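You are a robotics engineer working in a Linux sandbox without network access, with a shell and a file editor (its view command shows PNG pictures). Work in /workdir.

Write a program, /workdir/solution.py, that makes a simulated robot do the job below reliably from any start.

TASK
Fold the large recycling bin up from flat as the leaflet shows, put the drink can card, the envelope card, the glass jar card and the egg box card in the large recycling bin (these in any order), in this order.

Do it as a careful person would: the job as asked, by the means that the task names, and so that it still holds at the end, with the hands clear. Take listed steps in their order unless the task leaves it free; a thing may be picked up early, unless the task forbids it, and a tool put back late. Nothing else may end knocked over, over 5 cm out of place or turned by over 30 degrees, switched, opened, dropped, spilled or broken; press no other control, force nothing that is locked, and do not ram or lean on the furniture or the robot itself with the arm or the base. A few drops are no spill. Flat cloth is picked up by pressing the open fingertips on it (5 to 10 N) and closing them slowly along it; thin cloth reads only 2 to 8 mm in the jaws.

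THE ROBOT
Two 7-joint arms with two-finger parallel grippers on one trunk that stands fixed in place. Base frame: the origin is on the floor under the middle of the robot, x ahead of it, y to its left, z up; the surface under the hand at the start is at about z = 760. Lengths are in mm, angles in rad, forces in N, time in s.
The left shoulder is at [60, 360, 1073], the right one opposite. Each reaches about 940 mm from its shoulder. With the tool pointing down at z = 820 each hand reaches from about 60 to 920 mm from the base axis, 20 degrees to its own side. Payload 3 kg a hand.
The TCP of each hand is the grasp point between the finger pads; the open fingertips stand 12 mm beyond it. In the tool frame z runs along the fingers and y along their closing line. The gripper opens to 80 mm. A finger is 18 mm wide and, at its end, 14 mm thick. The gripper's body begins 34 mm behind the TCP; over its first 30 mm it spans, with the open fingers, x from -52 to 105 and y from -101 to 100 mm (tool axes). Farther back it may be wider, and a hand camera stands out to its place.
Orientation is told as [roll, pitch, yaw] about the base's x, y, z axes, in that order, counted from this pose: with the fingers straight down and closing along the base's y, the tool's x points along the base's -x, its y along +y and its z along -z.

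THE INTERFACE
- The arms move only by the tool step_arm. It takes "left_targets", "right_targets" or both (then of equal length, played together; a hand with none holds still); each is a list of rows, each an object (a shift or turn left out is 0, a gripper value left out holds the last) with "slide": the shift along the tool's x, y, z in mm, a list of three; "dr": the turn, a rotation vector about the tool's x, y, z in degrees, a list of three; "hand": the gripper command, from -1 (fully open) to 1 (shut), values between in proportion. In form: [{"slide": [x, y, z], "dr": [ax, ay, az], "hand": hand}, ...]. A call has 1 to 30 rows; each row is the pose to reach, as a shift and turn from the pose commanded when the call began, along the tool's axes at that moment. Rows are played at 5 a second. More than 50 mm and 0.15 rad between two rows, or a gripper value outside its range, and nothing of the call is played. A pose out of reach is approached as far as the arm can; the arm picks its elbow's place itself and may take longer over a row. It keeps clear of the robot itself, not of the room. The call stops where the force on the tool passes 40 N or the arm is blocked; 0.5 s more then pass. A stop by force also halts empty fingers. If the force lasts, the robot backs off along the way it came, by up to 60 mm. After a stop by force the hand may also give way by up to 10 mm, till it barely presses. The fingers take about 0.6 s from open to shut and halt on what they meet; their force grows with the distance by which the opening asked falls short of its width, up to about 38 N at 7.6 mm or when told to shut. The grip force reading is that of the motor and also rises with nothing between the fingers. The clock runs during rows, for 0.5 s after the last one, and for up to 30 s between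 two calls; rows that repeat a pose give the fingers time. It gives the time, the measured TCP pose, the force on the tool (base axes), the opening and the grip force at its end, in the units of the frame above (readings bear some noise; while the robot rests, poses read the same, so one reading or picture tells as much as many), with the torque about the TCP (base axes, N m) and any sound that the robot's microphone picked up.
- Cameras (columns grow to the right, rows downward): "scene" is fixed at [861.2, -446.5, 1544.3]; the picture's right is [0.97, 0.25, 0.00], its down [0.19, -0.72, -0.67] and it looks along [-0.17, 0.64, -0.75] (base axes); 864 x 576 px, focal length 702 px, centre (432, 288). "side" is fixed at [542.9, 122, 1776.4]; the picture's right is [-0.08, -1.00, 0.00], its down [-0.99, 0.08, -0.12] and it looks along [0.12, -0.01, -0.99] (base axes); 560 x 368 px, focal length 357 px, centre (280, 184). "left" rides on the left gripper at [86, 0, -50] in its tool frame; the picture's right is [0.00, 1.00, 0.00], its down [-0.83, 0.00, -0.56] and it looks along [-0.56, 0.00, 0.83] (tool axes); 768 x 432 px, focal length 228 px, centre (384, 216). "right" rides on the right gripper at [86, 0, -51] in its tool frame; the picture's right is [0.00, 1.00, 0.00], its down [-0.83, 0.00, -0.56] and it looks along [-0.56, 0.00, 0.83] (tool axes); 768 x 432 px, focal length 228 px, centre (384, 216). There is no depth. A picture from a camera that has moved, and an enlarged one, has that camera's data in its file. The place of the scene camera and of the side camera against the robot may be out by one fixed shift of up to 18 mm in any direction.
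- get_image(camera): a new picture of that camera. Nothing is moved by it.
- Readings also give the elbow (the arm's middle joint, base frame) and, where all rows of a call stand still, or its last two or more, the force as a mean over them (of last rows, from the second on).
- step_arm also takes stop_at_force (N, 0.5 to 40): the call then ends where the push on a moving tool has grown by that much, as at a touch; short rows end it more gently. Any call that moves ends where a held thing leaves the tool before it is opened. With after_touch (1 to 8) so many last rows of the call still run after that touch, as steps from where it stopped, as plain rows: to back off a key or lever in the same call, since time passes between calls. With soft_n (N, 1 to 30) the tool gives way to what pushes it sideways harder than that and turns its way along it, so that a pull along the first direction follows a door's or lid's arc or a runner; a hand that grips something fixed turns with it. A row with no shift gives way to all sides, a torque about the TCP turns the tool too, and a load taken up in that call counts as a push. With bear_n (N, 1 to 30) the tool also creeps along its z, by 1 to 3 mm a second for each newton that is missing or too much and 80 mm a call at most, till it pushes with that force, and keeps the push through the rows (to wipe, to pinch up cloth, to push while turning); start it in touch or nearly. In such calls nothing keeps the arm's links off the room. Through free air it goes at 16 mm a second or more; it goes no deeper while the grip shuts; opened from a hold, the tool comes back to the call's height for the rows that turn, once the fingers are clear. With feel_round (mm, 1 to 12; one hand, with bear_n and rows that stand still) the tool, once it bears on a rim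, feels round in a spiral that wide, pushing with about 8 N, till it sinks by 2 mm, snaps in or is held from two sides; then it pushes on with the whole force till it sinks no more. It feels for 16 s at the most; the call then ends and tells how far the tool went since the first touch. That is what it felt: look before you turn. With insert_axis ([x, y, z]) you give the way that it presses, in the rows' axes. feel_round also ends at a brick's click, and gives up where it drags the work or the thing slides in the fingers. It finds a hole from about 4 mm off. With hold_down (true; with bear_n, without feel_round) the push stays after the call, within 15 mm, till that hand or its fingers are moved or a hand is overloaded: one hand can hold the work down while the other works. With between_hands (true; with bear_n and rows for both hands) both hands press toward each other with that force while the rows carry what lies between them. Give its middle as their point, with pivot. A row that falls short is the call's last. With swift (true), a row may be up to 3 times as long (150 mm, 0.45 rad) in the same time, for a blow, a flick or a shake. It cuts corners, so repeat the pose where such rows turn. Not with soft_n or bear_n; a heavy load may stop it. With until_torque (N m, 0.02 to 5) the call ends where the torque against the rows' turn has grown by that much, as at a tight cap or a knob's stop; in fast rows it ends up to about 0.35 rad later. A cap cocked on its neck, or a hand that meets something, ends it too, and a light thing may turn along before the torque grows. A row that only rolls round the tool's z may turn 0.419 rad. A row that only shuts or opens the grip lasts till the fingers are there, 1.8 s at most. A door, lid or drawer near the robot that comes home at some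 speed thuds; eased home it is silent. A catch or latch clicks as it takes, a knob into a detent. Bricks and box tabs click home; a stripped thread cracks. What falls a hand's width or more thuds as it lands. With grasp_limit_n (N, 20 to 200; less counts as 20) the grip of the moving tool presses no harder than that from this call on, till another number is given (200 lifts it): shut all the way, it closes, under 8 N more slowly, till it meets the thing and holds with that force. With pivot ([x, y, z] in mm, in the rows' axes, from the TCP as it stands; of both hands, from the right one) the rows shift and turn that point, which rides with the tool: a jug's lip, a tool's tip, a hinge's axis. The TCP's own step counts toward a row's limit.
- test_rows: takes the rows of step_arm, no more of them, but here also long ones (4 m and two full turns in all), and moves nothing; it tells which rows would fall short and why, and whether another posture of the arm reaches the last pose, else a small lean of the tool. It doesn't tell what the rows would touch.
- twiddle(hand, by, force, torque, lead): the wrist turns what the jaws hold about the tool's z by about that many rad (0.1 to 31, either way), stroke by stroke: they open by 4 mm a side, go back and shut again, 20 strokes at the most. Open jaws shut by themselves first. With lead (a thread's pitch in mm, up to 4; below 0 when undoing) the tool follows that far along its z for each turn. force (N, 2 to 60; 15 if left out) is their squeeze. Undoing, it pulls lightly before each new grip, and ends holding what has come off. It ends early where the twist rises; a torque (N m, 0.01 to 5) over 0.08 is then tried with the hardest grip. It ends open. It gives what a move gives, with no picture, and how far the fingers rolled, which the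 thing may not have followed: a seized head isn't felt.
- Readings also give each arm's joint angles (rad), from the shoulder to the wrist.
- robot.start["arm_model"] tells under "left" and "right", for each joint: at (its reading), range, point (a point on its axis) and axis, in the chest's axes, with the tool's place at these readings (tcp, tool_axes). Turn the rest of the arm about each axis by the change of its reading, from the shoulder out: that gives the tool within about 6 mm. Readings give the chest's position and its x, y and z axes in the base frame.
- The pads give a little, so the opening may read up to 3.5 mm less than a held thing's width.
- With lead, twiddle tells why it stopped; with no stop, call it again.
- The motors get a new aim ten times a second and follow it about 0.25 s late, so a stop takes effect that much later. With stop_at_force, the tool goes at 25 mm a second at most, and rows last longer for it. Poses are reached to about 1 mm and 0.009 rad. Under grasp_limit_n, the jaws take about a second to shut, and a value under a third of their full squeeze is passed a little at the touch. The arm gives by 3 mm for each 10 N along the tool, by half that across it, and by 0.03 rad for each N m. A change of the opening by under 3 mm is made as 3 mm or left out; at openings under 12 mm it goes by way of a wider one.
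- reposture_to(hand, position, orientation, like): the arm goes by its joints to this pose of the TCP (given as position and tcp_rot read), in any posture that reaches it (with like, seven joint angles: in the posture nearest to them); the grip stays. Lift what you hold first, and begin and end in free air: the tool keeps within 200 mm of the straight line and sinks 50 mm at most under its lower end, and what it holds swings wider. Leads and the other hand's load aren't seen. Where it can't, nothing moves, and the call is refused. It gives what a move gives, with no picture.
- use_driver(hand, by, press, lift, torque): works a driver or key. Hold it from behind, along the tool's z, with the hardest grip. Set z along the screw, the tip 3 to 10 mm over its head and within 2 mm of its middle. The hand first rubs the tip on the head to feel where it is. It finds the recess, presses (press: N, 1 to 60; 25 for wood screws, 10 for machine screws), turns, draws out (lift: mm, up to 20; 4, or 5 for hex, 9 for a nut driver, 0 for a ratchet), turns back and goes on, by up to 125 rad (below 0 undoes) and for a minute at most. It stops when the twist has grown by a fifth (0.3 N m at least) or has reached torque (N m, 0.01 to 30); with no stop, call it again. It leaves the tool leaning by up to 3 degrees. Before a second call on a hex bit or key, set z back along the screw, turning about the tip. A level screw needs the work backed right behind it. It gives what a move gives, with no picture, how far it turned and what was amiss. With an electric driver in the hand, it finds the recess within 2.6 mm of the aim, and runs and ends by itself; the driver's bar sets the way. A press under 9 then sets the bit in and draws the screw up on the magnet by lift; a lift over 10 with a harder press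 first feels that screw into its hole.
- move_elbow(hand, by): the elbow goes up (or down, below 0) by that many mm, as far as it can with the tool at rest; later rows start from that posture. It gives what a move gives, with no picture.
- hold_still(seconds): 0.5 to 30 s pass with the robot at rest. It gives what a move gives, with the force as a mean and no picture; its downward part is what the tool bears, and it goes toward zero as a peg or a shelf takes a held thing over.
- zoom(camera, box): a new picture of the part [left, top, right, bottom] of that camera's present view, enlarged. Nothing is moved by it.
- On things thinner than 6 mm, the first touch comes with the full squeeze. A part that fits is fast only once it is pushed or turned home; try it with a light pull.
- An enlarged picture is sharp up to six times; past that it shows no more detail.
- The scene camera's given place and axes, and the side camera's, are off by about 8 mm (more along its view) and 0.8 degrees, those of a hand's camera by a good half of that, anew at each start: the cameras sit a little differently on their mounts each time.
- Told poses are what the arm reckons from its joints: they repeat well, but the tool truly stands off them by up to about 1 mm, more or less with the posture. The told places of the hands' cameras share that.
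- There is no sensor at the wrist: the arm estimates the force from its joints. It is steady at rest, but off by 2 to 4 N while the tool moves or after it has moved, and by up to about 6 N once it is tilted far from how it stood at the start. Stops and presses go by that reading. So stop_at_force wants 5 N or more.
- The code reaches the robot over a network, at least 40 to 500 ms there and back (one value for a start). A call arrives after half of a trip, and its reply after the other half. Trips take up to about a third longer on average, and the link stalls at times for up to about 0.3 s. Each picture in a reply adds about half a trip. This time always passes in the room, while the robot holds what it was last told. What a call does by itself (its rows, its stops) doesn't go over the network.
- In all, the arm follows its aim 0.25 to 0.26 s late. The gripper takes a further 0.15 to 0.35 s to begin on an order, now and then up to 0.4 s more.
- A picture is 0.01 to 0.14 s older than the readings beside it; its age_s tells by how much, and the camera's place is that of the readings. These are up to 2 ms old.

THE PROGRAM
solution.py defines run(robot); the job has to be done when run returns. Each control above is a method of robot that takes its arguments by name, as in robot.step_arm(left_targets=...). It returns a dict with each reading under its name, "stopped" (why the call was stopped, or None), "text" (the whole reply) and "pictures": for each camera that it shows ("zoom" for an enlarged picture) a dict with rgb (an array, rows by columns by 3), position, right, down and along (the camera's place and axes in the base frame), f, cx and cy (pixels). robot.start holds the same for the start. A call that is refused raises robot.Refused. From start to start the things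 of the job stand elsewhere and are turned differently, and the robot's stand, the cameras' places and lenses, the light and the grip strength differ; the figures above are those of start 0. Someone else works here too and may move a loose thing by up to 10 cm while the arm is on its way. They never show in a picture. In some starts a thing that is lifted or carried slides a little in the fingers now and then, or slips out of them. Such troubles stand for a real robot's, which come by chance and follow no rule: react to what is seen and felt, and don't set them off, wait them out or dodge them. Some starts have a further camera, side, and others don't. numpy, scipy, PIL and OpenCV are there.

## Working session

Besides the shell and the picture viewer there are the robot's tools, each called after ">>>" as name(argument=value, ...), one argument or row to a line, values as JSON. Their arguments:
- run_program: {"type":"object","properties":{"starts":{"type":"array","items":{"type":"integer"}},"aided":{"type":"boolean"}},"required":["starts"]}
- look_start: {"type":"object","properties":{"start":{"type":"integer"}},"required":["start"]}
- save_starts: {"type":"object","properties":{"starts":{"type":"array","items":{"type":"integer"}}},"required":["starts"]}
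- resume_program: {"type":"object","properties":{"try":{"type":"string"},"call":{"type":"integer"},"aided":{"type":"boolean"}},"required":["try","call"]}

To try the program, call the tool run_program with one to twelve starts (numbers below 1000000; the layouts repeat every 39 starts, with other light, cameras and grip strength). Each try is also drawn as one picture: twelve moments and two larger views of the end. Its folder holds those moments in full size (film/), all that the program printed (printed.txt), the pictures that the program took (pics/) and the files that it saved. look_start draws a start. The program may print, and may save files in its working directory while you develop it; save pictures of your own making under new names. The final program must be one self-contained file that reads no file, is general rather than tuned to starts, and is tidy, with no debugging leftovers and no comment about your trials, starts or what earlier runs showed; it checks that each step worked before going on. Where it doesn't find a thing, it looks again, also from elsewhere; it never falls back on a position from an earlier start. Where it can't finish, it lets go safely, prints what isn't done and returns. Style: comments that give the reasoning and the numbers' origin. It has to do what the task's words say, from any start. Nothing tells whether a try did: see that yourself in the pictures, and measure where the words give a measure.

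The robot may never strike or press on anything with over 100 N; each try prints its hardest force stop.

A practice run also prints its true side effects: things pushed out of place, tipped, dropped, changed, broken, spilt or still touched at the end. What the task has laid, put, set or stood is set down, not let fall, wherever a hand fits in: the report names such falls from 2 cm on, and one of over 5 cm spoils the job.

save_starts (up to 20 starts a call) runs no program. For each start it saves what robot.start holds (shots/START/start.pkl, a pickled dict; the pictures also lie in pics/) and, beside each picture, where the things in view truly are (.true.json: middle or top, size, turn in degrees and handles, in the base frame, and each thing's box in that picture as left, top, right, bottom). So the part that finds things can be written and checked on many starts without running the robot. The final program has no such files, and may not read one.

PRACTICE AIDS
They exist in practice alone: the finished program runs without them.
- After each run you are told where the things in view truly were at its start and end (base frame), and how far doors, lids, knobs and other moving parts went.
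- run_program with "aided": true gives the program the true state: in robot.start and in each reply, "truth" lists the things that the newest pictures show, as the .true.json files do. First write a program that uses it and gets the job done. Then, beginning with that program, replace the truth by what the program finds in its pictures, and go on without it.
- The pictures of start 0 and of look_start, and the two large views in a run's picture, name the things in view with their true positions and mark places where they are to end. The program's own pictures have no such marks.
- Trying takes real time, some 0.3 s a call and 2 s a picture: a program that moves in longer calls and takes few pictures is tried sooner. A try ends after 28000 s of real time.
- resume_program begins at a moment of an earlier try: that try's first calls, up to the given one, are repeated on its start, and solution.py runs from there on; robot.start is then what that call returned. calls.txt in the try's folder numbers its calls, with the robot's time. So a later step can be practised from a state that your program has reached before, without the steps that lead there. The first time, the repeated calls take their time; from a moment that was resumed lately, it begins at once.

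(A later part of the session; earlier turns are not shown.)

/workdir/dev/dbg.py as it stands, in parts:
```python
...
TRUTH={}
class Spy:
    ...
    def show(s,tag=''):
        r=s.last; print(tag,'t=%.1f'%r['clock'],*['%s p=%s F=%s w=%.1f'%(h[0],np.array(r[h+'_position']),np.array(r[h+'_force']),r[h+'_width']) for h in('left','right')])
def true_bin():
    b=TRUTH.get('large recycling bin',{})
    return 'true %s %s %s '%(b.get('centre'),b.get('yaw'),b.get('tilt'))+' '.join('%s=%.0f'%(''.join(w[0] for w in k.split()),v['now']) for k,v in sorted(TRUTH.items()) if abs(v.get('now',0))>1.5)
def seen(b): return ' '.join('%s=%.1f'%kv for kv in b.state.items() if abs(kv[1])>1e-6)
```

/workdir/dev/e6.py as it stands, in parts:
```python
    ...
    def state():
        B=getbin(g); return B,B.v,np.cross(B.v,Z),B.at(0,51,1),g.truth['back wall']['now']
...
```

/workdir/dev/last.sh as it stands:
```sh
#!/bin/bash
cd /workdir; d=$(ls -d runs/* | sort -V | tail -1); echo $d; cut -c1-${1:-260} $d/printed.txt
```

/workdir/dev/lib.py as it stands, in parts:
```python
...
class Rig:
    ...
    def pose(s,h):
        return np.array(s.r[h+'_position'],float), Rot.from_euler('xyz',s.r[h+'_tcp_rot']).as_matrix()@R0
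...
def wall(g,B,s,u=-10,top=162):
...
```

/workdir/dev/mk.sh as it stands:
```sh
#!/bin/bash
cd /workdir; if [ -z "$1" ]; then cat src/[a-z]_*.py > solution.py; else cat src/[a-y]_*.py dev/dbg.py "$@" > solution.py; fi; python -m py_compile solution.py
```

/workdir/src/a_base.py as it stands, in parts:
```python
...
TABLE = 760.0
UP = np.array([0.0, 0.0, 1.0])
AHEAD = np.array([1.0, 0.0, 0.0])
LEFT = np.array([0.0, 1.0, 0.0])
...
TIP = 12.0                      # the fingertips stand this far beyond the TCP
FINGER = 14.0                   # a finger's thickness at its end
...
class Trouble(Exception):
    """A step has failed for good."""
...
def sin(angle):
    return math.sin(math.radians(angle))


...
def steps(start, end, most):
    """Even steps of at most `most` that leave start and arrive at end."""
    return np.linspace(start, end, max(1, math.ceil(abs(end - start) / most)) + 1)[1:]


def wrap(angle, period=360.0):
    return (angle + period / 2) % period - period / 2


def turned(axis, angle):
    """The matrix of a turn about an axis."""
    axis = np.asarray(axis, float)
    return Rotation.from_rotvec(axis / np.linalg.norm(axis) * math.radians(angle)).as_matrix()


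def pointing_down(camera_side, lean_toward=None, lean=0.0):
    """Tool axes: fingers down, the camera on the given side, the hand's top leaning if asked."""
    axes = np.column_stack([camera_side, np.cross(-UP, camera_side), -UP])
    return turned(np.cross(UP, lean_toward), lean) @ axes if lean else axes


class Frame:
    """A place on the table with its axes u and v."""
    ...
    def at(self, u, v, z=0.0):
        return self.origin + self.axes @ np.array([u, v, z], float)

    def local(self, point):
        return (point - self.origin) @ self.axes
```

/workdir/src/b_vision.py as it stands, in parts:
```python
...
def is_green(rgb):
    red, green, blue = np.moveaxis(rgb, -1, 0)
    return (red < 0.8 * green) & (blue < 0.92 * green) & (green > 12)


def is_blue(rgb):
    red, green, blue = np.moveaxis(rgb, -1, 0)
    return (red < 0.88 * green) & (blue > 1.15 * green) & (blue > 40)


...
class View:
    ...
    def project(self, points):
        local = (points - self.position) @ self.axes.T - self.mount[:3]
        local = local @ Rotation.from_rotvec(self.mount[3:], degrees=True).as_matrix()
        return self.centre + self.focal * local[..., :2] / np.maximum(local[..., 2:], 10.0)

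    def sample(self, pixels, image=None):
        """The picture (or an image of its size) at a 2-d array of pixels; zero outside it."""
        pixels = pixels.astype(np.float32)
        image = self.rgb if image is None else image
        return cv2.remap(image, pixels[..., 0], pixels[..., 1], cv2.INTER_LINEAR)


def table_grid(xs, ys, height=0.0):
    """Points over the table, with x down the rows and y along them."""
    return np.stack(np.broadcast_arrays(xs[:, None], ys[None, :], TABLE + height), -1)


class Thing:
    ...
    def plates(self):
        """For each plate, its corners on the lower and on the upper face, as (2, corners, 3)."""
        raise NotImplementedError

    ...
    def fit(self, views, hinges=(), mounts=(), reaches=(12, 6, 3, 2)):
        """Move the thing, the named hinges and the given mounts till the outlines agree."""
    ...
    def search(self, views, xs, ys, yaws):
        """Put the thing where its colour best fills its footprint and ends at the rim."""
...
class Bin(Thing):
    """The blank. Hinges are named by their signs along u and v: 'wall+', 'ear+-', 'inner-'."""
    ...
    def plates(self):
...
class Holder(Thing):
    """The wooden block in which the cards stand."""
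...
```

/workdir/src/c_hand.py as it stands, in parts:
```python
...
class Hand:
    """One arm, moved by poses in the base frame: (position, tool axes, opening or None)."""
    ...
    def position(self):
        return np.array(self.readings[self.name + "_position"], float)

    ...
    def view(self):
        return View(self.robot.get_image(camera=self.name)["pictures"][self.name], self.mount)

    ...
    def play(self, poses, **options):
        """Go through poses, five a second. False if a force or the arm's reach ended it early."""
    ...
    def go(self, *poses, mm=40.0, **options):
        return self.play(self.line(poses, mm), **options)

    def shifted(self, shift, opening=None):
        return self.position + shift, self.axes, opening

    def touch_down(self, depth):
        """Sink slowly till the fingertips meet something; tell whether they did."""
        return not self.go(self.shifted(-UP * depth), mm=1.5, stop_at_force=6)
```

```bash
cd /workdir; cat > dev/e26.py <<'E'
def run(robot):
    g=Spy(robot); rd=dict(robot.start); L=Hand(g,'left',rd); R=Hand(g,'right',rd)
    b=Bin(); b.state.update(x=634,y=206,yaw=89); L.mount[:]=[-3.18,-2.8,-8.49,-0.36,-0.38,-0.27]
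    def look():
        F=b.frame; L.go((F.at(0,0,200),pointing_down(-AHEAD),80)); v=L.view()
        b.search([v],np.arange(300,1000,4.),np.arange(-300,700,4.),range(0,180,4)); q=b.fit([v]); return np.array([b.state[k] for k in('x','y','yaw')])
    p0=look(); print(p0,true_bin())
    N=5
    for k,(w,cam,to,lean,sh) in enumerate(((0,-AHEAD,AHEAD,0,(0,60)),(80,-AHEAD,AHEAD,25,(0,-60)),(80,-AHEAD,AHEAD,25,(-50,0)),(80,-AHEAD,AHEAD,25,(50,0)),(0,-AHEAD,LEFT,12,(0,60)),(0,-AHEAD,AHEAD,6,(0,-60)),(80,-AHEAD,AHEAD,1,(0,60)))):
        F=b.frame; A=pointing_down(cam,to,lean); p=F.at(0,0,8)-A[:,2]*TIP+UP*9*sin(lean)
        L.go((p+UP*40,A,w),(p,A,w)); L.touch_down(12)
        L.go((L.position+np.array([*sh,0]),A,w),mm=8,bear_n=N,insert_axis=(A.T@-UP).tolist()); g.show('dragged')
        L.go(L.shifted(UP*50))
        p=look(); print('=====',w,to,lean,sh,'->',p-p0); p0=p
    for turn in (40,-40):
        F=b.frame; far=1 if F.v[0]>0 else -1; e=-far*np.sign(turn)
        A=pointing_down(-AHEAD); p=F.at(e*160,far*(48+24),6+TIP)
        L.go((p+UP*60,A,0),(p,A,0)); L.touch_down(12); g.show('touch')
        c=F.at(-e*55,0,0); p=L.position
        L.play([(c+turned(UP,a)@(p-c),A,0) for a in steps(0,turn+np.sign(turn)*2,2)],bear_n=N); g.show('pushed')
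        L.go(L.shifted(UP*50))
        p=look(); print('===== turn',turn,'->',p-p0, c+turned(UP,turn)@(F.origin-c)-F.origin); p0=p
E
dev/mk.sh dev/e26.py
```

```text
(no output)
```

>>> run_program(
  starts=[17],
)

```text
start 17: the program ran to its end; ended at 90 s after 56 calls; force stops 1, the hardest at 40 N; side effects: none; picture: runs/042_start17/film.png
truly, at the start (base frame, mm): large recycling bin middle [634.0, 206.0, 761.0], turned 89.0 degrees; drink can card middle [639.0, -148.0, 786.0], turned -113.0 degrees; large recycling bin top [630.0, 206.0, 762.0], turned 89.0 degrees; envelope card middle [603.0, -233.0, 786.0], turned -113.0 degrees; glass jar card middle [681.0, -191.0, 786.0], turned -113.0 degrees; egg box card middle [645.0, -276.0, 786.0], turned -113.0 degrees; large recycling bin back wall middle [554.0, 208.0, 761.0], turned to -0.0 degrees (shut 90.0, open 0.0); large recycling bin left back ear middle [554.0, 113.0, 761.0], turned to 0.0 degrees (shut 90.0, open 0.0); large recycling bin left outer wall middle [631.0, 102.0, 761.0], turned to 0.0 degrees (shut 90.0, open 0.0); large recycling bin left wall top middle [631.0, 71.0, 761.0], turned to -0.0 degrees (shut 90.0, open 0.0); large recycling bin front wall middle [714.0, 204.0, 761.0], turned to -0.0 degrees (shut 90.0, open 0.0); large recycling bin right back ear middle [559.0, 304.0, 761.0], turned to -0.0 degrees (shut 90.0, open 0.0); large recycling bin left front ear middle [709.0, 109.0, 761.0], turned to -0.0 degrees (shut 90.0, open 0.0); large recycling bin right outer wall middle [637.0, 311.0, 761.0], turned to 0.0 degrees (shut 90.0, open 0.0); large recycling bin left inner wall middle [630.0, 41.0, 761.0], turned to -0.0 degrees (shut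 90.0, open 0.0); glue tube card middle [663.0, -234.0, 786.0], turned -113.0 degrees
truly, at the end (base frame, mm): large recycling bin middle [545.0, 221.0, 761.0], turned 88.0 degrees; drink can card middle [639.0, -148.0, 786.0], turned -113.0 degrees; large recycling bin top [541.0, 221.0, 762.0], turned 88.0 degrees; envelope card middle [603.0, -233.0, 786.0], turned -113.0 degrees; glass jar card middle [681.0, -191.0, 786.0], turned -113.0 degrees; egg box card middle [645.0, -276.0, 786.0], turned -113.0 degrees; large recycling bin front wall middle [625.0, 218.0, 761.0], turned to 0.2 degrees (shut 90.0, open 0.0); large recycling bin right front ear middle [627.0, 313.0, 761.0], turned to 0.1 degrees (shut 90.0, open 0.0); large recycling bin right outer wall middle [549.0, 325.0, 761.0], turned to 0.0 degrees (shut 90.0, open 0.0); large recycling bin left front ear middle [619.0, 122.0, 761.0], turned to 0.2 degrees (shut 90.0, open 0.0); large recycling bin left outer wall middle [541.0, 116.0, 761.0], turned to -0.0 degrees (shut 90.0, open 0.0); large recycling bin back wall middle [466.0, 224.0, 761.0], turned to 0.2 degrees (shut 90.0, open 0.0); large recycling bin right wall top middle [550.0, 356.0, 761.0], turned to 0.0 degrees (shut 90.0, open 0.0); large recycling bin right back ear middle [471.0, 319.0, 761.0], turned to 0.1 degrees (shut 90.0, open 0.0); large recycling bin left wall top middle [540.0, 86.0, 761.0], turned to 0.0 degrees (shut 90.0, open 0.0); large recycling bin left back ear middle [464.0, 128.0, 761.0], turned to 0.1 degrees (shut 90.0, open 0.0)
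truly, parts that move: large recycling bin back wall turns from 90 (shut) to 0 (open) degrees: -0 at the start, -0 to 0.2 on the way, 0.2 at the end; large recycling bin left back ear turns from 90 (shut) to 0 (open) degrees: 0 at the start, 0 to 0.1 on the way, 0.1 at the end; large recycling bin left outer wall turns from 90 (shut) to 0 (open) degrees: 0 at the start, 0 to 0.1 on the way, -0 at the end; large recycling bin left wall top turns from 90 (shut) to 0 (open) degrees: -0 at the start, -0 to -0 on the way, 0 at the end; large recycling bin front wall turns from 90 (shut) to 0 (open) degrees: -0 at the start, -0 to 0.2 on the way, 0.2 at the end; large recycling bin right back ear turns from 90 (shut) to 0 (open) degrees: -0 at the start, -0 to 0.1 on the way, 0.1 at the end; large recycling bin left front ear turns from 90 (shut) to 0 (open) degrees: -0 at the start, -0 to 0.2 on the way, 0.2 at the end; large recycling bin right outer wall turns from 90 (shut) to 0 (open) degrees: 0 at the start, 0 to 0.2 on the way, 0 at the end
[633.6 206.4  88.6] true None None None 
dragged t=7.4 l p=[633.5 266.4 774.5] F=[ 0.  -2.9  7.2] w=0.0 r p=[ 619.5 -238.9 1062.2] F=[ 0.2  0.3 -0.1] w=79.9
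===== 0 [1. 0. 0.] 0 (0, 60) -> [ 2.8 22.  -0.1]
dragged t=16.4 l p=[642.4 168.6 776.9] F=[1.2 3.2 7.2] w=79.5 r p=[ 619.4 -238.8 1062.3] F=[ 0.1  0.5 -0.6] w=79.9
===== 80 [1. 0. 0.] 25 (0, -60) -> [  0.9 -32.4  -0.3]
dragged t=25.0 l p=[592.6 195.3 777.1] F=[ 3.1 -0.7  4.9] w=79.5 r p=[ 619.6 -238.7 1062.2] F=[-0.2  1.  -0.7] w=79.9
===== 80 [1. 0. 0.] 25 (-50, 0) -> [-29.5  -1.6  -1.3]
dragged t=33.5 l p=[663.2 193.8 777.2] F=[-2.7  0.7  5.7] w=79.5 r p=[ 619.4 -238.8 1062.4] F=[ 0.   1.2 -0.1] w=79.9
===== 80 [1. 0. 0.] 25 (50, 0) -> [29.   0.  -0.4]
dragged t=43.0 l p=[637.5 256.3 776.7] F=[-0.7 -2.6  5.9] w=0.0 r p=[ 619.5 -238.8 1062.2] F=[ 0.4  0.9 -0.4] w=79.9
===== 0 [0. 1. 0.] 12 (0, 60) -> [ 0.5 40.   0.1]
  [STOP t=52 stopped in row 5 (left hand): the force on the tool passed its limit at 40 N (th]
dragged t=51.7 l p=[639.5 213.5 775.5] F=[0.  0.1 0. ] w=10.0 r p=[ 619.5 -238.8 1062.3] F=[-0.1  0.7  0.7] w=79.9
===== 0 [1. 0. 0.] 6 (0, -60) -> [  0.7 -10.2   0.6]
dragged t=61.6 l p=[640.3 283.2 774.9] F=[-0.5 -3.8  3.8] w=79.9 r p=[ 619.5 -238.9 1062.3] F=[0.5 0.9 0.4] w=79.9
===== 80 [1. 0. 0.] 1 (0, 60) -> [ 0.2 21.5  0. ]
touch t=69.7 l p=[717.5 402.4 772.7] F=[ 0.1 -0.5  0.1] w=0.0 r p=[ 619.6 -238.8 1062.2] F=[ 0.7  0.3 -1.1] w=79.9
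pushed t=74.5 l p=[556.2 404.  772.5] F=[4.3 3.3 7.9] w=0.0 r p=[ 619.6 -238.8 1062.2] F=[ 1.4  0.9 -0.6] w=79.9
===== turn 40 -> [-46.9 -17.4  35.6] [-35.9 -11.1   0. ]
touch t=82.1 l p=[739.7 131.7 772.6] F=[ 1.  -0.5  1.9] w=0.0 r p=[ 619.6 -238.8 1062.2] F=[ 0.2  0.6 -1.3] w=79.9
pushed t=87.0 l p=[598.7  49.8 772.6] F=[5.6 3.2 5.7] w=0.0 r p=[ 619.6 -238.7 1062.2] F=[ 0.   0.5 -1. ] w=79.9
===== turn -40 -> [-46.2  -7.1 -34.9] [-36.7  -8.3   0. ]
```

```bash
cd /workdir; dev/last.sh 140
```

```text
runs/042_start17
[633.6 206.4  88.6] true None None None 
dragged t=7.4 l p=[633.5 266.4 774.5] F=[ 0.  -2.9  7.2] w=0.0 r p=[ 619.5 -238.9 1062.2] F=[ 0.2  0.3 -0.1] w=79.9
===== 0 [1. 0. 0.] 0 (0, 60) -> [ 2.8 22.  -0.1]
dragged t=16.4 l p=[642.4 168.6 776.9] F=[1.2 3.2 7.2] w=79.5 r p=[ 619.4 -238.8 1062.3] F=[ 0.1  0.5 -0.6] w=79.9
===== 80 [1. 0. 0.] 25 (0, -60) -> [  0.9 -32.4  -0.3]
dragged t=25.0 l p=[592.6 195.3 777.1] F=[ 3.1 -0.7  4.9] w=79.5 r p=[ 619.6 -238.7 1062.2] F=[-0.2  1.  -0.7] w=79.9
===== 80 [1. 0. 0.] 25 (-50, 0) -> [-29.5  -1.6  -1.3]
dragged t=33.5 l p=[663.2 193.8 777.2] F=[-2.7  0.7  5.7] w=79.5 r p=[ 619.4 -238.8 1062.4] F=[ 0.   1.2 -0.1] w=79.9
===== 80 [1. 0. 0.] 25 (50, 0) -> [29.   0.  -0.4]
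dragged t=43.0 l p=[637.5 256.3 776.7] F=[-0.7 -2.6  5.9] w=0.0 r p=[ 619.5 -238.8 1062.2] F=[ 0.4  0.9 -0.4] w=79.9
===== 0 [0. 1. 0.] 12 (0, 60) -> [ 0.5 40.   0.1]
  [STOP t=52 stopped in row 5 (left hand): the force on the tool passed its limit at 40 N (th]
dragged t=51.7 l p=[639.5 213.5 775.5] F=[0.  0.1 0. ] w=10.0 r p=[ 619.5 -238.8 1062.3] F=[-0.1  0.7  0.7] w=79.9
===== 0 [1. 0. 0.] 6 (0, -60) -> [  0.7 -10.2   0.6]
dragged t=61.6 l p=[640.3 283.2 774.9] F=[-0.5 -3.8  3.8] w=79.9 r p=[ 619.5 -238.9 1062.3] F=[0.5 0.9 0.4] w=79.9
===== 80 [1. 0. 0.] 1 (0, 60) -> [ 0.2 21.5  0. ]
touch t=69.7 l p=[717.5 402.4 772.7] F=[ 0.1 -0.5  0.1] w=0.0 r p=[ 619.6 -238.8 1062.2] F=[ 0.7  0.3 -1.1] w=79.9
pushed t=74.5 l p=[556.2 404.  772.5] F=[4.3 3.3 7.9] w=0.0 r p=[ 619.6 -238.8 1062.2] F=[ 1.4  0.9 -0.6] w=79.9
===== turn 40 -> [-46.9 -17.4  35.6] [-35.9 -11.1   0. ]
touch t=82.1 l p=[739.7 131.7 772.6] F=[ 1.  -0.5  1.9] w=0.0 r p=[ 619.6 -238.8 1062.2] F=[ 0.2  0.6 -1.3] w=79.9
pushed t=87.0 l p=[598.7  49.8 772.6] F=[5.6 3.2 5.7] w=0.0 r p=[ 619.6 -238.7 1062.2] F=[ 0.   0.5 -1. ] w=79.9
===== turn -40 -> [-46.2  -7.1 -34.9] [-36.7  -8.3   0. ]
```

```bash
cd /workdir; cat > src/d_place.py <<'E'
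# ---------------------------------------------------------------- finding and laying out

SEARCH_X, SEARCH_Y = np.arange(250.0, 1050.0, 4.0), np.arange(-650.0, 750.0, 4.0)
PARKED = {"left": np.array([450.0, 330.0, 1040.0]), "right": np.array([450.0, -300.0, 1040.0])}


def park(hand):
    hand.go(hand.shifted(UP * max(0.0, TABLE + 140 - hand.position[2])),
            (PARKED[hand.name], pointing_down(-AHEAD), None))


def find(thing, hand):
    """Find a thing from high above, from further places if need be."""
    inward = -LEFT if hand.name == "left" else LEFT
    for shift in (0 * UP, 150 * inward, 150 * AHEAD, 150 * (AHEAD + inward), -150 * inward):
        hand.go((PARKED[hand.name] + shift, pointing_down(-AHEAD), 0))
        view = hand.view()
        if thing.search([view], SEARCH_X, SEARCH_Y, range(0, 180, 4)) > 0.6:
            thing.fit([view])
            return
    raise Trouble(f"I can't see the {type(thing).__name__.lower()}")


def calibrate(thing, hand):
    """View a thing from three sides: that tells its place and how the camera sits on the hand."""
    for _ in range(3):
        views = []
        for yaw in (-160, -80, 0) if hand.name == "left" else (160, 80, 0):
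            side = turned(UP, yaw) @ -AHEAD
            hand.go((thing.frame.at(0, 0, 210) + 30 * (side - AHEAD), pointing_down(side), 0))
            views.append(hand.view())
        hand.mount[:] = 0
        thing.fit(views[-1:], mounts=[hand.mount], reaches=(16, 8, 4))
        if thing.fit(views, mounts=[hand.mount], reaches=(16, 8, 4, 2)) > 0.55:
            return views
        hand.mount[:] = 0       # it was moved between the views
        find(thing, hand)
    raise Trouble(f"the views of the {type(thing).__name__.lower()} don't agree")


def table_edge(views, y):
    """The x of the table's near edge: the sharpest step from something else to blue."""
    xs, ys = np.arange(200.0, 750.0), np.arange(y - 300, y + 300, 4.0)
    colours = [view.sample(view.project(table_grid(xs, ys))) for view in views]
    table = np.mean([is_blue(rgb) | is_green(rgb) for rgb in colours], axis=(0, 2))
    step = np.correlate(table, np.repeat([-1.0, 1.0], 12), "valid") / 12
    if step.max() < 0.25:
        raise Trouble("I can't see the table's edge")
    return xs[step.argmax() + 12]


def locate(thing, hand, pose, hinges=()):
    """Measure a thing anew from pose(frame). If it has been moved, search round its old place."""
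    for _ in range(3):
        hand.go(pose(thing.frame))
        view, before = hand.view(), dict(thing.state)
        if thing.fit([view], hinges) > 0.6:
            return view
        # Shifted starts, the nearest first; the fit itself draws in from about 15 mm.
        tried = []
        thing.state.update(before)
        near = np.arange(-140.0, 141.0, 4.0)
        thing.search([view], before["x"] + near, before["y"] + near, before["yaw"] + np.arange(-45, 46, 5))
        if thing.fit([view], hinges, reaches=(24, 16, 8, 4, 2)) < 0.4:
            thing.state.update(before)
            hand.go(hand.shifted(UP * 80))
            thing.search([hand.view()], before["x"] + near, before["y"] + near, before["yaw"] + np.arange(-45, 46, 5))
    raise Trouble(f"I have lost sight of the {type(thing).__name__.lower()}")


def from_above(frame):
    return frame.at(0, 0, 200) - 20 * AHEAD, pointing_down(LEFT), 0


def slide_fingertip(hand, points):
    """Set the shut fingers' tip down at the first point and slide it lightly through the others."""
    # Leaning toward the robot, the hand reaches further and touches with one known edge.
    axes = pointing_down(LEFT, -AHEAD, 15)
    low_edge = axes @ (0, math.copysign(FINGER, -axes[0, 1]), TIP)
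    start = points[0] - low_edge
    hand.go((start + UP * 70, axes, 0), (start + UP * 9, axes, 0))
    if hand.touch_down(14):
        level = UP * (hand.position[2] - start[2])
        hand.go(*[(point - low_edge + level, axes, 0) for point in points[1:]], mm=8,
                bear_n=5, insert_axis=(-UP @ axes).tolist())
    hand.go(hand.shifted(UP * 60, 0))


def drag(hand, blank, shift):
    """The fingertip grips the blank no better than the table does: it follows by two thirds."""
    shift = shift * min(1.0, 150 / np.linalg.norm(shift))
    start = blank.frame.origin - shift / 4      # so that the slip stays on the floor panel
    slide_fingertip(hand, [start, start + 1.5 * shift])


def swing_pivot(frame, turn):
    """The far flap's side and end to push on for this turn, and the point the blank turns about."""
    side = -math.copysign(1, frame.v @ AHEAD)
    end = math.copysign(1, turn) * side
    return -side, end, frame.at(-78 * end, 0)


def swing(hand, blank, turn):
    """Turn the blank by pushing the side of its far flap toward the robot."""
    frame = blank.frame
    side, end, pivot = swing_pivot(frame, turn)
    touch = frame.at(155 * end, side * (47.5 + 9 * abs(frame.v @ LEFT)))    # 9: half a finger's width
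    slide_fingertip(hand, [touch + 8 * side * frame.v, touch]
                    + [pivot + turned(UP, a) @ (touch - pivot) for a in steps(0, turn, 1.8)])


def clearance(blank, holder, shift):
    """How near the blank comes to the holder on this shift."""
    corners = [plate[0] for plate in blank.plates().values()]
    rim = np.vstack([c + (np.roll(c, 1, 0) - c) * share for c in corners for share in np.arange(0, 1, 0.1)])
    return min((np.abs(holder.frame.local(rim + shift * share)[:, :2]) - (95, 50)).max(1).min()
               for share in np.linspace(0, 1, 12))


def left_of(holder):
    return holder.corners()[:, 1].max()


def lay_out(hand, blank, holder, edge):
    """Bring the blank where both hands can work on it: lengthwise in front of the robot.

    Across, it leaves room for a fingertip on the table at either long wall (115 from the middle)
    and keeps off the game board, which begins some 325 behind the edge. Along, its right flap
    and the hand on it stay clear of the holder, and the left arm still reaches the far wall.
    """
    goal = np.array([edge + 132, max(left_of(holder) + 245, 200), TABLE])
    for _ in range(14):
        frame = blank.frame
        turn = wrap(90 - blank.state["yaw"], 180)
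        if abs(turn) > 4:
            pivot = swing_pivot(frame, turn)[2]
            aim = goal - (turned(UP, turn) - np.eye(3)) @ (frame.origin - pivot)
            aim[0] = min(aim[0], edge + 150)
            aim[1] = max(aim[1], left_of(holder) + 235)
            shift = aim - frame.origin
            ready = -15 < shift[0] < 40 and -60 < shift[1] < 15
        else:
            shift = goal - frame.origin
            ready = abs(shift[0]) < 10 and -15 < shift[1] < 6
            if ready:
                blank.state["yaw"] = 90 - turn
                return
        if ready:
            swing(hand, blank, float(np.clip(turn, -50, 50)))
            blank.state["yaw"] += float(np.clip(turn, -50, 50))
        else:
            # Off the board first, so as not to sweep its loose cards aside, unless the holder bars that.
            routes = [shift * AHEAD] * int(shift[0] < -30) + [shift, LEFT * max(shift[1], 30)]
            room = min(clearance(blank, holder, 0 * UP), 15) - 2
            drag(hand, blank, next((r for r in routes if clearance(blank, holder, r) > room), routes[-1]))
        hand.go(from_above(Frame(*(hand.position[:2] + frame.origin[:2]) / 2, 0)))
        view = hand.view()
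        if blank.search([view], SEARCH_X, SEARCH_Y, range(0, 180, 4)) < 0.6 or blank.fit([view]) < 0.5:
            find(blank, hand)
    raise Trouble("the blank won't go where I can fold it")


E
cat > dev/e27.py <<'E'
def run(robot):
    g=Spy(robot); rd=dict(robot.start); L=Hand(g,'left',rd); R=Hand(g,'right',rd)
    b=Bin(); h=Holder()
    find(h,R); print('holder',seen(h),TRUTH.get('card holder'))
    find(b,L); print('found',seen(b),true_bin())
    V=calibrate(b,L); print('cal',seen(b),L.mount,true_bin())
    edge=table_edge(V,b.state['y']); print('edge',edge)
    G=globals()
    for nm in ('drag','swing'):
        def wrapf(f,nm):
            def w(hand,blank,x):
                print('t=%.0f'%rd['clock'],seen(blank),true_bin(),'->',nm,x); f(hand,blank,x)
            return w
        G[nm]=wrapf(G[nm],nm)
    lay_out(L,b,h,edge); print('t=%.0f laid'%rd['clock'],seen(b),true_bin())
    calibrate(b,L); print('cal',seen(b),L.mount,true_bin())
E
dev/mk.sh dev/e27.py; cat > dev/lasts.sh <<'E'
#!/bin/bash
cd /workdir; for d in $(ls -d runs/* | sort -V | tail -$1); do echo "== $d"; cut -c1-${2:-200} $d/printed.txt; done; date
E
chmod +x dev/lasts.sh
```

```text
(no output)
```

>>> run_program(
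  starts=[7,11,16],
  aided=true,
)

```text
start 7: the program crashed; ended at 173 s after 94 calls; force stops 5, the hardest at 40 N; side effects: card pill was pushed out of place; card banana peel was pushed out of place; card apple core was pushed out of place; card cracked cup was pushed out of place; card toothbrush was pushed out of place; card light bulb was pushed out of place; picture: runs/043_start7/film.png
truly, at the start (base frame, mm): large recycling bin middle [633.0, 70.0, 762.0], turned -144.0 degrees; drink can card middle [509.0, -295.0, 786.0], turned 47.0 degrees; large recycling bin top [635.0, 67.0, 763.0], turned -144.0 degrees; envelope card middle [572.0, -228.0, 786.0], turned 47.0 degrees; glass jar card middle [484.0, -240.0, 786.0], turned 47.0 degrees; egg box card middle [547.0, -173.0, 786.0], turned 47.0 degrees; large recycling bin front wall middle [586.0, 134.0, 762.0], turned to 0.0 degrees (shut 90.0, open 0.0); tea bag card middle [540.0, -262.0, 786.0], turned 47.0 degrees; large recycling bin right front ear middle [510.0, 76.0, 761.0], turned to 0.1 degrees (shut 90.0, open 0.0); large recycling bin right outer wall middle [549.0, 8.0, 761.0], turned to 0.3 degrees (shut 90.0, open 0.0); large recycling bin left front ear middle [664.0, 189.0, 763.0], turned to -0.0 degrees (shut 90.0, open 0.0); large recycling bin right wall top middle [524.0, -10.0, 761.0], turned to 0.0 degrees (shut 90.0, open 0.0); large recycling bin back wall middle [680.0, 6.0, 762.0], turned to -0.0 degrees (shut 90.0, open 0.0); large recycling bin left outer wall middle [717.0, 131.0, 763.0], turned to 0.5 degrees (shut 90.0, open 0.0); large recycling bin right back ear middle [602.0, -49.0, 761.0], turned to 0.0 degrees (shut 90.0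, open 0.0); large recycling bin right inner wall middle [499.0, -28.0, 761.0], turned to 0.0 degrees (shut 90.0, open 0.0)
truly, at the end (base frame, mm): large recycling bin middle [511.0, 228.0, 761.0], turned -99.0 degrees; drink can card middle [509.0, -295.0, 786.0], turned 47.0 degrees; large recycling bin top [515.0, 227.0, 762.0], turned -99.0 degrees; envelope card middle [572.0, -228.0, 786.0], turned 47.0 degrees; glass jar card middle [484.0, -240.0, 786.0], turned 47.0 degrees; egg box card middle [547.0, -173.0, 786.0], turned 47.0 degrees; toothbrush card middle [586.0, 194.0, 768.0], turned -40.0 degrees; cracked cup card middle [596.0, 223.0, 768.0], turned -29.0 degrees; large recycling bin back wall middle [590.0, 215.0, 762.0], turned to 0.5 degrees (shut 90.0, open 0.0); light bulb card middle [611.0, 184.0, 766.0], turned -108.0 degrees; large recycling bin right outer wall middle [495.0, 124.0, 761.0], turned to 0.3 degrees (shut 90.0, open 0.0); large recycling bin right back ear middle [573.0, 121.0, 762.0], turned to 0.3 degrees (shut 90.0, open 0.0); banana peel card middle [526.0, 317.0, 765.0], turned -16.0 degrees; large recycling bin front wall middle [433.0, 240.0, 762.0], turned to 0.7 degrees (shut 90.0, open 0.0); large recycling bin left back ear middle [604.0, 309.0, 764.0], turned to 4.9 degrees (shut 90.0, open 0.0); large recycling bin left outer wall middle [528.0, 331.0, 763.0], turned to 1.7 degrees (shut 90.0, open 0.0)
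truly, parts that move: large recycling bin front wall turns from 90 (shut) to 0 (open) degrees: 0 at the start, 0 to 1.3 on the way, 0.7 at the end; large recycling bin right front ear turns from 90 (shut) to 0 (open) degrees: 0.1 at the start, 0.1 to 0.8 on the way, 0.8 at the end; large recycling bin right outer wall turns from 90 (shut) to 0 (open) degrees: 0.3 at the start, 0 to 0.9 on the way, 0.3 at the end; large recycling bin left front ear turns from 90 (shut) to 0 (open) degrees: -0 at the start, -0 to 0.8 on the way, 0.7 at the end; large recycling bin right wall top turns from 90 (shut) to 0 (open) degrees: 0 at the start, -0.2 to 0 on the way, -0.2 at the end; large recycling bin back wall turns from 90 (shut) to 0 (open) degrees: -0 at the start, -0.5 to 3.4 on the way, 0.5 at the end; large recycling bin left outer wall turns from 90 (shut) to 0 (open) degrees: 0.5 at the start, -2.3 to 3 on the way, 1.7 at the end; large recycling bin right back ear turns from 90 (shut) to 0 (open) degrees: 0 at the start, 0 to 0.7 on the way, 0.3 at the end
2.0] -144.0 1 
cal x=634.5 y=69.9 yaw=36.3 [ 2.6 -2.1 -5.7 -0.  -0.1 -0. ] true [633.0, 70.0, 762.0] -144.0 1 
edge 433.0
t=17 x=634.5 y=69.9 yaw=36.3 true [633.0, 70.0, 762.0] -144.0 1  -> drag [-51.5   0.    0. ]
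t=29 x=559.4 y=68.7 yaw=38.7 true [559.0, 70.0, 761.0] -142.0 0  -> drag [ 23.6 102.1   0. ]
  [STOP t=39 stopped in row 20 (left hand): the force on the tool passed its limit at 40 N (t]
t=42 x=588.8 y=182.7 yaw=34.1 true [588.0, 183.0, 761.0] -146.0 0  -> swing 50.0
t=58 x=505.4 y=238.3 yaw=70.8 true [504.0, 239.0, 761.0] -109.0 0  -> drag [ 77.6 -42.7   0. ]
  [STOP t=65 stopped in row 6 (left hand): the force on the tool passed its limit at 40 N (th]
t=67 x=523.8 y=225.5 yaw=76.3 true [523.0, 226.0, 763.0] -104.0 1 lbe=6 -> drag [ 59.2 -27.8   0. ]
t=78 x=544.8 y=210.9 yaw=84.4 true [544.0, 211.0, 763.0] -96.0 1 lbe=3 -> swing 5.570517324189538
t=89 x=520.3 y=214.9 yaw=84.9 true [519.0, 216.0, 763.0] -96.0 1 lbe=2 -> drag [ 51.6 -15.2   0. ]
  [STOP t=96 stopped in row 4 (left hand): the force on the tool passed its limit at 40 N (th]
t=98 x=523.1 y=217.3 yaw=82.4 true [522.0, 217.0, 762.0] -98.0 1  -> drag [ 52.2 -18.    0. ]
t=109 x=556.3 y=211.5 yaw=81.5 true [555.0, 212.0, 761.0] -99.0 0  -> swing 8.536487023601197
t=120 x=522.4 y=217.9 yaw=83.5 true [521.0, 219.0, 762.0] -97.0 1 low=-2 lwt=2 -> drag [ 51.4 -18.4   0. ]
  [STOP t=126 stopped in row 3 (left hand): the force on the tool passed its limit at 40 N (th]
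t=130 x=527.2 y=214.7 yaw=83.1 true [527.0, 216.0, 761.0] -97.0 0  -> drag [ 47.2 -15.3   0. ]
t=140 x=539.9 y=217.7 yaw=79.1 true [539.0, 218.0, 762.0] -101.0 0  -> swing 10.86274767023177
t=151 x=496.2 y=232.2 yaw=79.3 true [495.0, 233.0, 762.0] -101.0 1 lbe=4 lwt=2 -> drag [ 83.2 -33.5   0. ]
  [STOP t=157 stopped in row 3 (left hand): the force on the tool passed its limit at 40 N (th]
t=160 x=502.4 y=229.6 yaw=79.8 true [502.0, 231.0, 762.0] -101.0 0  -> drag [ 76.4 -30.9   0. ]
Traceback (most recent call last):
  File "solution.py", line 622, in run
    lay_out(L,b,h,edge); print('t=%.0f laid'%rd['clock'],seen(b),true_bin())
    ~~~~~~~^^^^^^^^^^^^
  File "solution.py", line 579, in lay_out
    raise Trouble("the blank won't go where I can fold it")
<run_path>.Trouble: the blank won't go where I can fold it

start 11: the program ran to its end; ended at 60 s after 34 calls; force stops 0; side effects: none; picture: runs/043_start11/film.png
truly, at the start (base frame, mm): large recycling bin middle [520.0, 258.0, 761.0], turned 78.0 degrees; drink can card middle [619.0, -52.0, 786.0], turned 88.0 degrees; large recycling bin top [516.0, 259.0, 762.0], turned 78.0 degrees; envelope card middle [622.0, 40.0, 786.0], turned 88.0 degrees; glass jar card middle [564.0, -27.0, 786.0], turned 88.0 degrees; egg box card middle [567.0, 65.0, 786.0], turned 88.0 degrees; large recycling bin right front ear middle [616.0, 335.0, 761.0], turned to -0.0 degrees (shut 90.0, open 0.0); large recycling bin right wall top middle [548.0, 390.0, 761.0], turned to -0.0 degrees (shut 90.0, open 0.0); large recycling bin right outer wall middle [542.0, 360.0, 761.0], turned to 0.0 degrees (shut 90.0, open 0.0); large recycling bin right inner wall middle [555.0, 420.0, 761.0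], turned to -0.0 degrees (shut 90.0, open 0.0); large recycling bin right back ear middle [464.0, 368.0, 761.0], turned to -0.0 degrees (shut 90.0, open 0.0); large recycling bin front wall middle [598.0, 241.0, 761.0], turned to -0.0 degrees (shut 90.0, open 0.0); tea bag card middle [621.0, -6.0, 786.0], turned 88.0 degrees; glue tube card middle [566.0, 19.0, 786.0], turned 88.0 degrees; banana peel card middle [745.0, 325.0, 762.0], turned -59.0 degrees; large recycling bin back wall middle [442.0, 275.0, 761.0], turned to -0.0 degrees (shut 90.0, open 0.0)
truly, at the end (base frame, mm): large recycling bin middle [515.0, 363.0, 761.0], turned 90.0 degrees; drink can card middle [619.0, -52.0, 786.0], turned 88.0 degrees; large recycling bin top [511.0, 363.0, 762.0], turned 90.0 degrees; envelope card middle [622.0, 40.0, 786.0], turned 88.0 degrees; glass jar card middle [564.0, -27.0, 786.0], turned 88.0 degrees; egg box card middle [567.0, 65.0, 786.0], turned 88.0 degrees; large recycling bin back wall middle [435.0, 363.0, 761.0], turned to 0.3 degrees (shut 90.0, open 0.0); large recycling bin right back ear middle [438.0, 459.0, 761.0], turned to 0.2 degrees (shut 90.0, open 0.0); large recycling bin left back ear middle [436.0, 268.0, 761.0], turned to 0.0 degrees (shut 90.0, open 0.0); large recycling bin right outer wall middle [516.0, 467.0, 761.0], turned to 0.1 degrees (shut 90.0, open 0.0); large recycling bin left outer wall middle [514.0, 258.0, 761.0], turned to 0.0 degrees (shut 90.0, open 0.0); large recycling bin front wall middle [594.0, 362.0, 761.0], turned to 0.3 degrees (shut 90.0, open 0.0); large recycling bin right wall top middle [516.0, 498.0, 761.0], turned to -0.0 degrees (shut 90.0, open 0.0); large recycling bin left wall top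 middle [514.0, 228.0, 761.0], turned to 0.0 degrees (shut 90.0, open 0.0); large recycling bin right front ear middle [593.0, 458.0, 761.0], turned to 0.3 degrees (shut 90.0, open 0.0); large recycling bin left front ear middle [592.0, 267.0, 761.0], turned to 0.1 degrees (shut 90.0, open 0.0)
truly, parts that move: large recycling bin right front ear turns from 90 (shut) to 0 (open) degrees: -0 at the start, -0 to 0.3 on the way, 0.3 at the end; large recycling bin right wall top turns from 90 (shut) to 0 (open) degrees: -0 at the start, -0 to -0 on the way, -0 at the end; large recycling bin right outer wall turns from 90 (shut) to 0 (open) degrees: 0 at the start, 0 to 0.1 on the way, 0.1 at the end; large recycling bin right inner wall turns from 90 (shut) to 0 (open) degrees: -0 at the start, -0 to -0 on the way, 0 at the end; large recycling bin right back ear turns from 90 (shut) to 0 (open) degrees: -0 at the start, -0 to 0.2 on the way, 0.2 at the end; large recycling bin front wall turns from 90 (shut) to 0 (open) degrees: -0 at the start, -0 to 0.3 on the way, 0.3 at the end; large recycling bin back wall turns from 90 (shut) to 0 (open) degrees: -0 at the start, -0 to 0.3 on the way, 0.3 at the end; large recycling bin left front ear turns from 90 (shut) to 0 (open) degrees: -0 at the start, -0 to 0.1 on the way, 0.1 at the end
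holder x=591.3 y=17.8 yaw=88.2 None
found x=518.4 y=252.3 yaw=78.3 true [520.0, 258.0, 761.0] 78.0 0 
cal x=519.7 y=258.9 yaw=78.3 [ 0.1 -1.4  5.  -0.2  0.5  0.1] true [520.0, 258.0, 761.0] 78.0 0 
edge 379.0
t=16 x=519.7 y=258.9 yaw=78.3 true [520.0, 258.0, 761.0] 78.0 0  -> drag [ 7.1 98.8  0. ]
t=29 x=532.5 y=393.8 yaw=74.8 true [534.0, 393.0, 761.0] 75.0 0  -> swing 15.208912647532458
t=40 x=511.8 y=391.4 yaw=89.7 true [512.0, 391.0, 761.0] 89.0 0  -> drag [ -0.8 -32.1   0. ]
t=50 laid x=514.4 y=363.5 yaw=89.9 true [515.0, 363.0, 761.0] 90.0 0 
cal x=514.4 y=363.6 yaw=89.9 [ 0.3 -1.4  5.3 -0.2  0.5  0. ] true [515.0, 363.0, 761.0] 90.0 0

start 16: the program crashed; ended at 39 s after 32 calls; force stops 0; side effects: none; picture: runs/043_start16/film.png
truly, at the start (base frame, mm): large recycling bin middle [722.0, 261.0, 761.0], turned -29.0 degrees; drink can card middle [680.0, 16.0, 786.0], turned -100.0 degrees; large recycling bin top [724.0, 264.0, 762.0], turned -29.0 degrees; envelope card middle [664.0, -74.0, 786.0], turned -100.0 degrees; glass jar card middle [731.0, -16.0, 786.0], turned -100.0 degrees; egg box card middle [716.0, -106.0, 786.0], turned -100.0 degrees; sweet wrapper card middle [656.0, -120.0, 786.0], turned -100.0 degrees; large recycling bin left front ear middle [600.0, 239.0, 761.0], turned to -0.0 degrees (shut 90.0, open 0.0); large recycling bin left inner wall middle [577.0, 341.0, 761.0], turned to 0.0 degrees (shut 90.0, open 0.0); glue tube card middle [723.0, -61.0, 786.0], turned -100.0 degrees; large recycling bin left wall top middle [604.0, 327.0, 761.0], turned to -0.0 degrees (shut 90.0, open 0.0); large recycling bin left outer wall middle [630.0, 312.0, 761.0], turned to -0.0 degrees (shut 90.0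, open 0.0); card holder middle [696.0, -56.0, 769.0], turned -100.0 degrees; tea bag card middle [672.0, -29.0, 786.0], turned -100.0 degrees; large recycling bin front wall middle [683.0, 191.0, 761.0], turned to -0.0 degrees (shut 90.0, open 0.0); large recycling bin left back ear middle [676.0, 375.0, 761.0], turned to -0.0 degrees (shut 90.0, open 0.0)
truly, at the end (base frame, mm): large recycling bin middle [729.0, 328.0, 761.0], turned -40.0 degrees; drink can card middle [680.0, 16.0, 786.0], turned -100.0 degrees; large recycling bin top [732.0, 331.0, 762.0], turned -40.0 degrees; envelope card middle [664.0, -74.0, 786.0], turned -100.0 degrees; glass jar card middle [731.0, -16.0, 786.0], turned -100.0 degrees; egg box card middle [716.0, -106.0, 786.0], turned -100.0 degrees; large recycling bin right inner wall middle [855.0, 220.0, 761.0], turned to 0.2 degrees (shut 90.0, open 0.0); large recycling bin right wall top middle [832.0, 240.0, 761.0], turned to 0.0 degrees (shut 90.0, open 0.0); large recycling bin right back ear middle [852.0, 325.0, 761.0], turned to 0.1 degrees (shut 90.0, open 0.0); large recycling bin right outer wall middle [809.0, 260.0, 761.0], turned to 0.0 degrees (shut 90.0, open 0.0); cracked cup card middle [975.0, 255.0, 762.0], turned -90.0 degrees; banana peel card middle [945.0, 325.0, 762.0], turned -60.0 degrees; light bulb card middle [940.0, 185.0, 762.0], turned -56.0 degrees; large recycling bin right front ear middle [752.0, 206.0, 761.0], turned to 0.0 degrees (shut 90.0, open 0.0); toothbrush card middle [1035.0, 195.0, 762.0], turned -99.0 degrees; large recycling bin back wall middle [781.0, 388.0, 761.0], turned to 0.2 degrees (shut 90.0, open 0.0)
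truly, parts that move: large recycling bin left front ear turns from 90 (shut) to 0 (open) degrees: -0 at the start, -0 to 0.1 on the way, 0.1 at the end; large recycling bin left inner wall turns from 90 (shut) to 0 (open) degrees: 0 at the start, 0 to 0 on the way, 0 at the end; large recycling bin left wall top turns from 90 (shut) to 0 (open) degrees: -0 at the start, -0 to -0 on the way, 0 at the end; large recycling bin left outer wall turns from 90 (shut) to 0 (open) degrees: -0 at the start, -0 to -0 on the way, 0 at the end; large recycling bin front wall turns from 90 (shut) to 0 (open) degrees: -0 at the start, -0 to 0.2 on the way, 0.2 at the end; large recycling bin left back ear turns from 90 (shut) to 0 (open) degrees: -0 at the start, -0 to 0.2 on the way, 0.2 at the end; large recycling bin back wall turns from 90 (shut) to 0 (open) degrees: -0 at the start, -0 to 0.2 on the way, 0.2 at the end; large recycling bin right front ear turns from 90 (shut) to 0 (open) degrees: 0 at the start, 0 to 0 on the way, 0 at the end
holder x=687.9 y=-50.2 yaw=79.9 None
found x=714.1 y=256.5 yaw=150.7 true [722.0, 261.0, 761.0] -29.0 0 
cal x=721.8 y=261.4 yaw=150.2 [ 4.6  5.6  0.7 -0.1 -0.1  0.3] true [722.0, 261.0, 761.0] -29.0 0 
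edge 580.0
t=15 x=721.8 y=261.4 yaw=150.2 true [722.0, 261.0, 761.0] -29.0 0  -> drag [ 8.2 74.9  0. ]
t=27 x=737.7 y=340.4 yaw=141.2 true [738.0, 340.0, 761.0] -38.0 0  -> swing -50.0
  [t=31 left hand out of reach, approached as far as the arm can: row 3 (row 3: the arm is stretched; short by 4.0 mm and 0.0 rad)]
  [t=33 left hand out of reach, approached as far as the arm can: row 6 (row 6: joint 2, 4 at its end (1 is at the shoulder); short by 6.0 mm and 0.0 rad)]
  [t=34 left hand out of reach, approached as far as the arm can: row 1 (row 1: joint 2, 4 at its end (1 is at the shoulder); short by 30.0 mm and 0.0 rad)]
  [t=34 left hand out of reach, approached as far as the arm can: row 1 (row 1: joint 4 at its end (1 is at the shoulder); short by 32.0 mm and 0.035 rad)]
  [t=35 left hand out of reach, approached as far as the arm can: row 1 (row 1: joint 4 at its end (1 is at the shoulder); short by 39.0 mm and 0.122 rad)]
  [t=36 left hand out of reach, approached as far as the arm can: row 1 (row 1: joint 4 at its end (1 is at the shoulder); short by 39.0 mm and 0.122 rad)]
  [t=37 left hand out of reach, approached as far as the arm can: row 1 (row 1: joint 4 at its end (1 is at the shoulder); short by 29.0 mm and 0.105 rad)]
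  [t=38 left hand out of reach, approached as far as the arm can: row 1 (row 1: joint 4 at its end (1 is at the shoulder); short by 29.0 mm and 0.105 rad)]
  [t=39 left hand out of reach, approached as far as the arm can: row 1 (row 1: joint 4 at its end (1 is at the shoulder); short by 39.0 mm and 0.105 rad)]
Traceback (most recent call last):
  File "solution.py", line 622, in run
    lay_out(L,b,h,edge); print('t=%.0f laid'%rd['clock'],seen(b),true_bin())
    ~~~~~~~^^^^^^^^^^^^
  File "solution.py", line 578, in lay_out
    find(blank, hand)
    ~~~~^^^^^^^^^^^^^
  File "solution.py", line 440, in find
    raise Trouble(f"I can't see the {type(thing).__name__.lower()}")
<run_path>.Trouble: I can't see the bin
```

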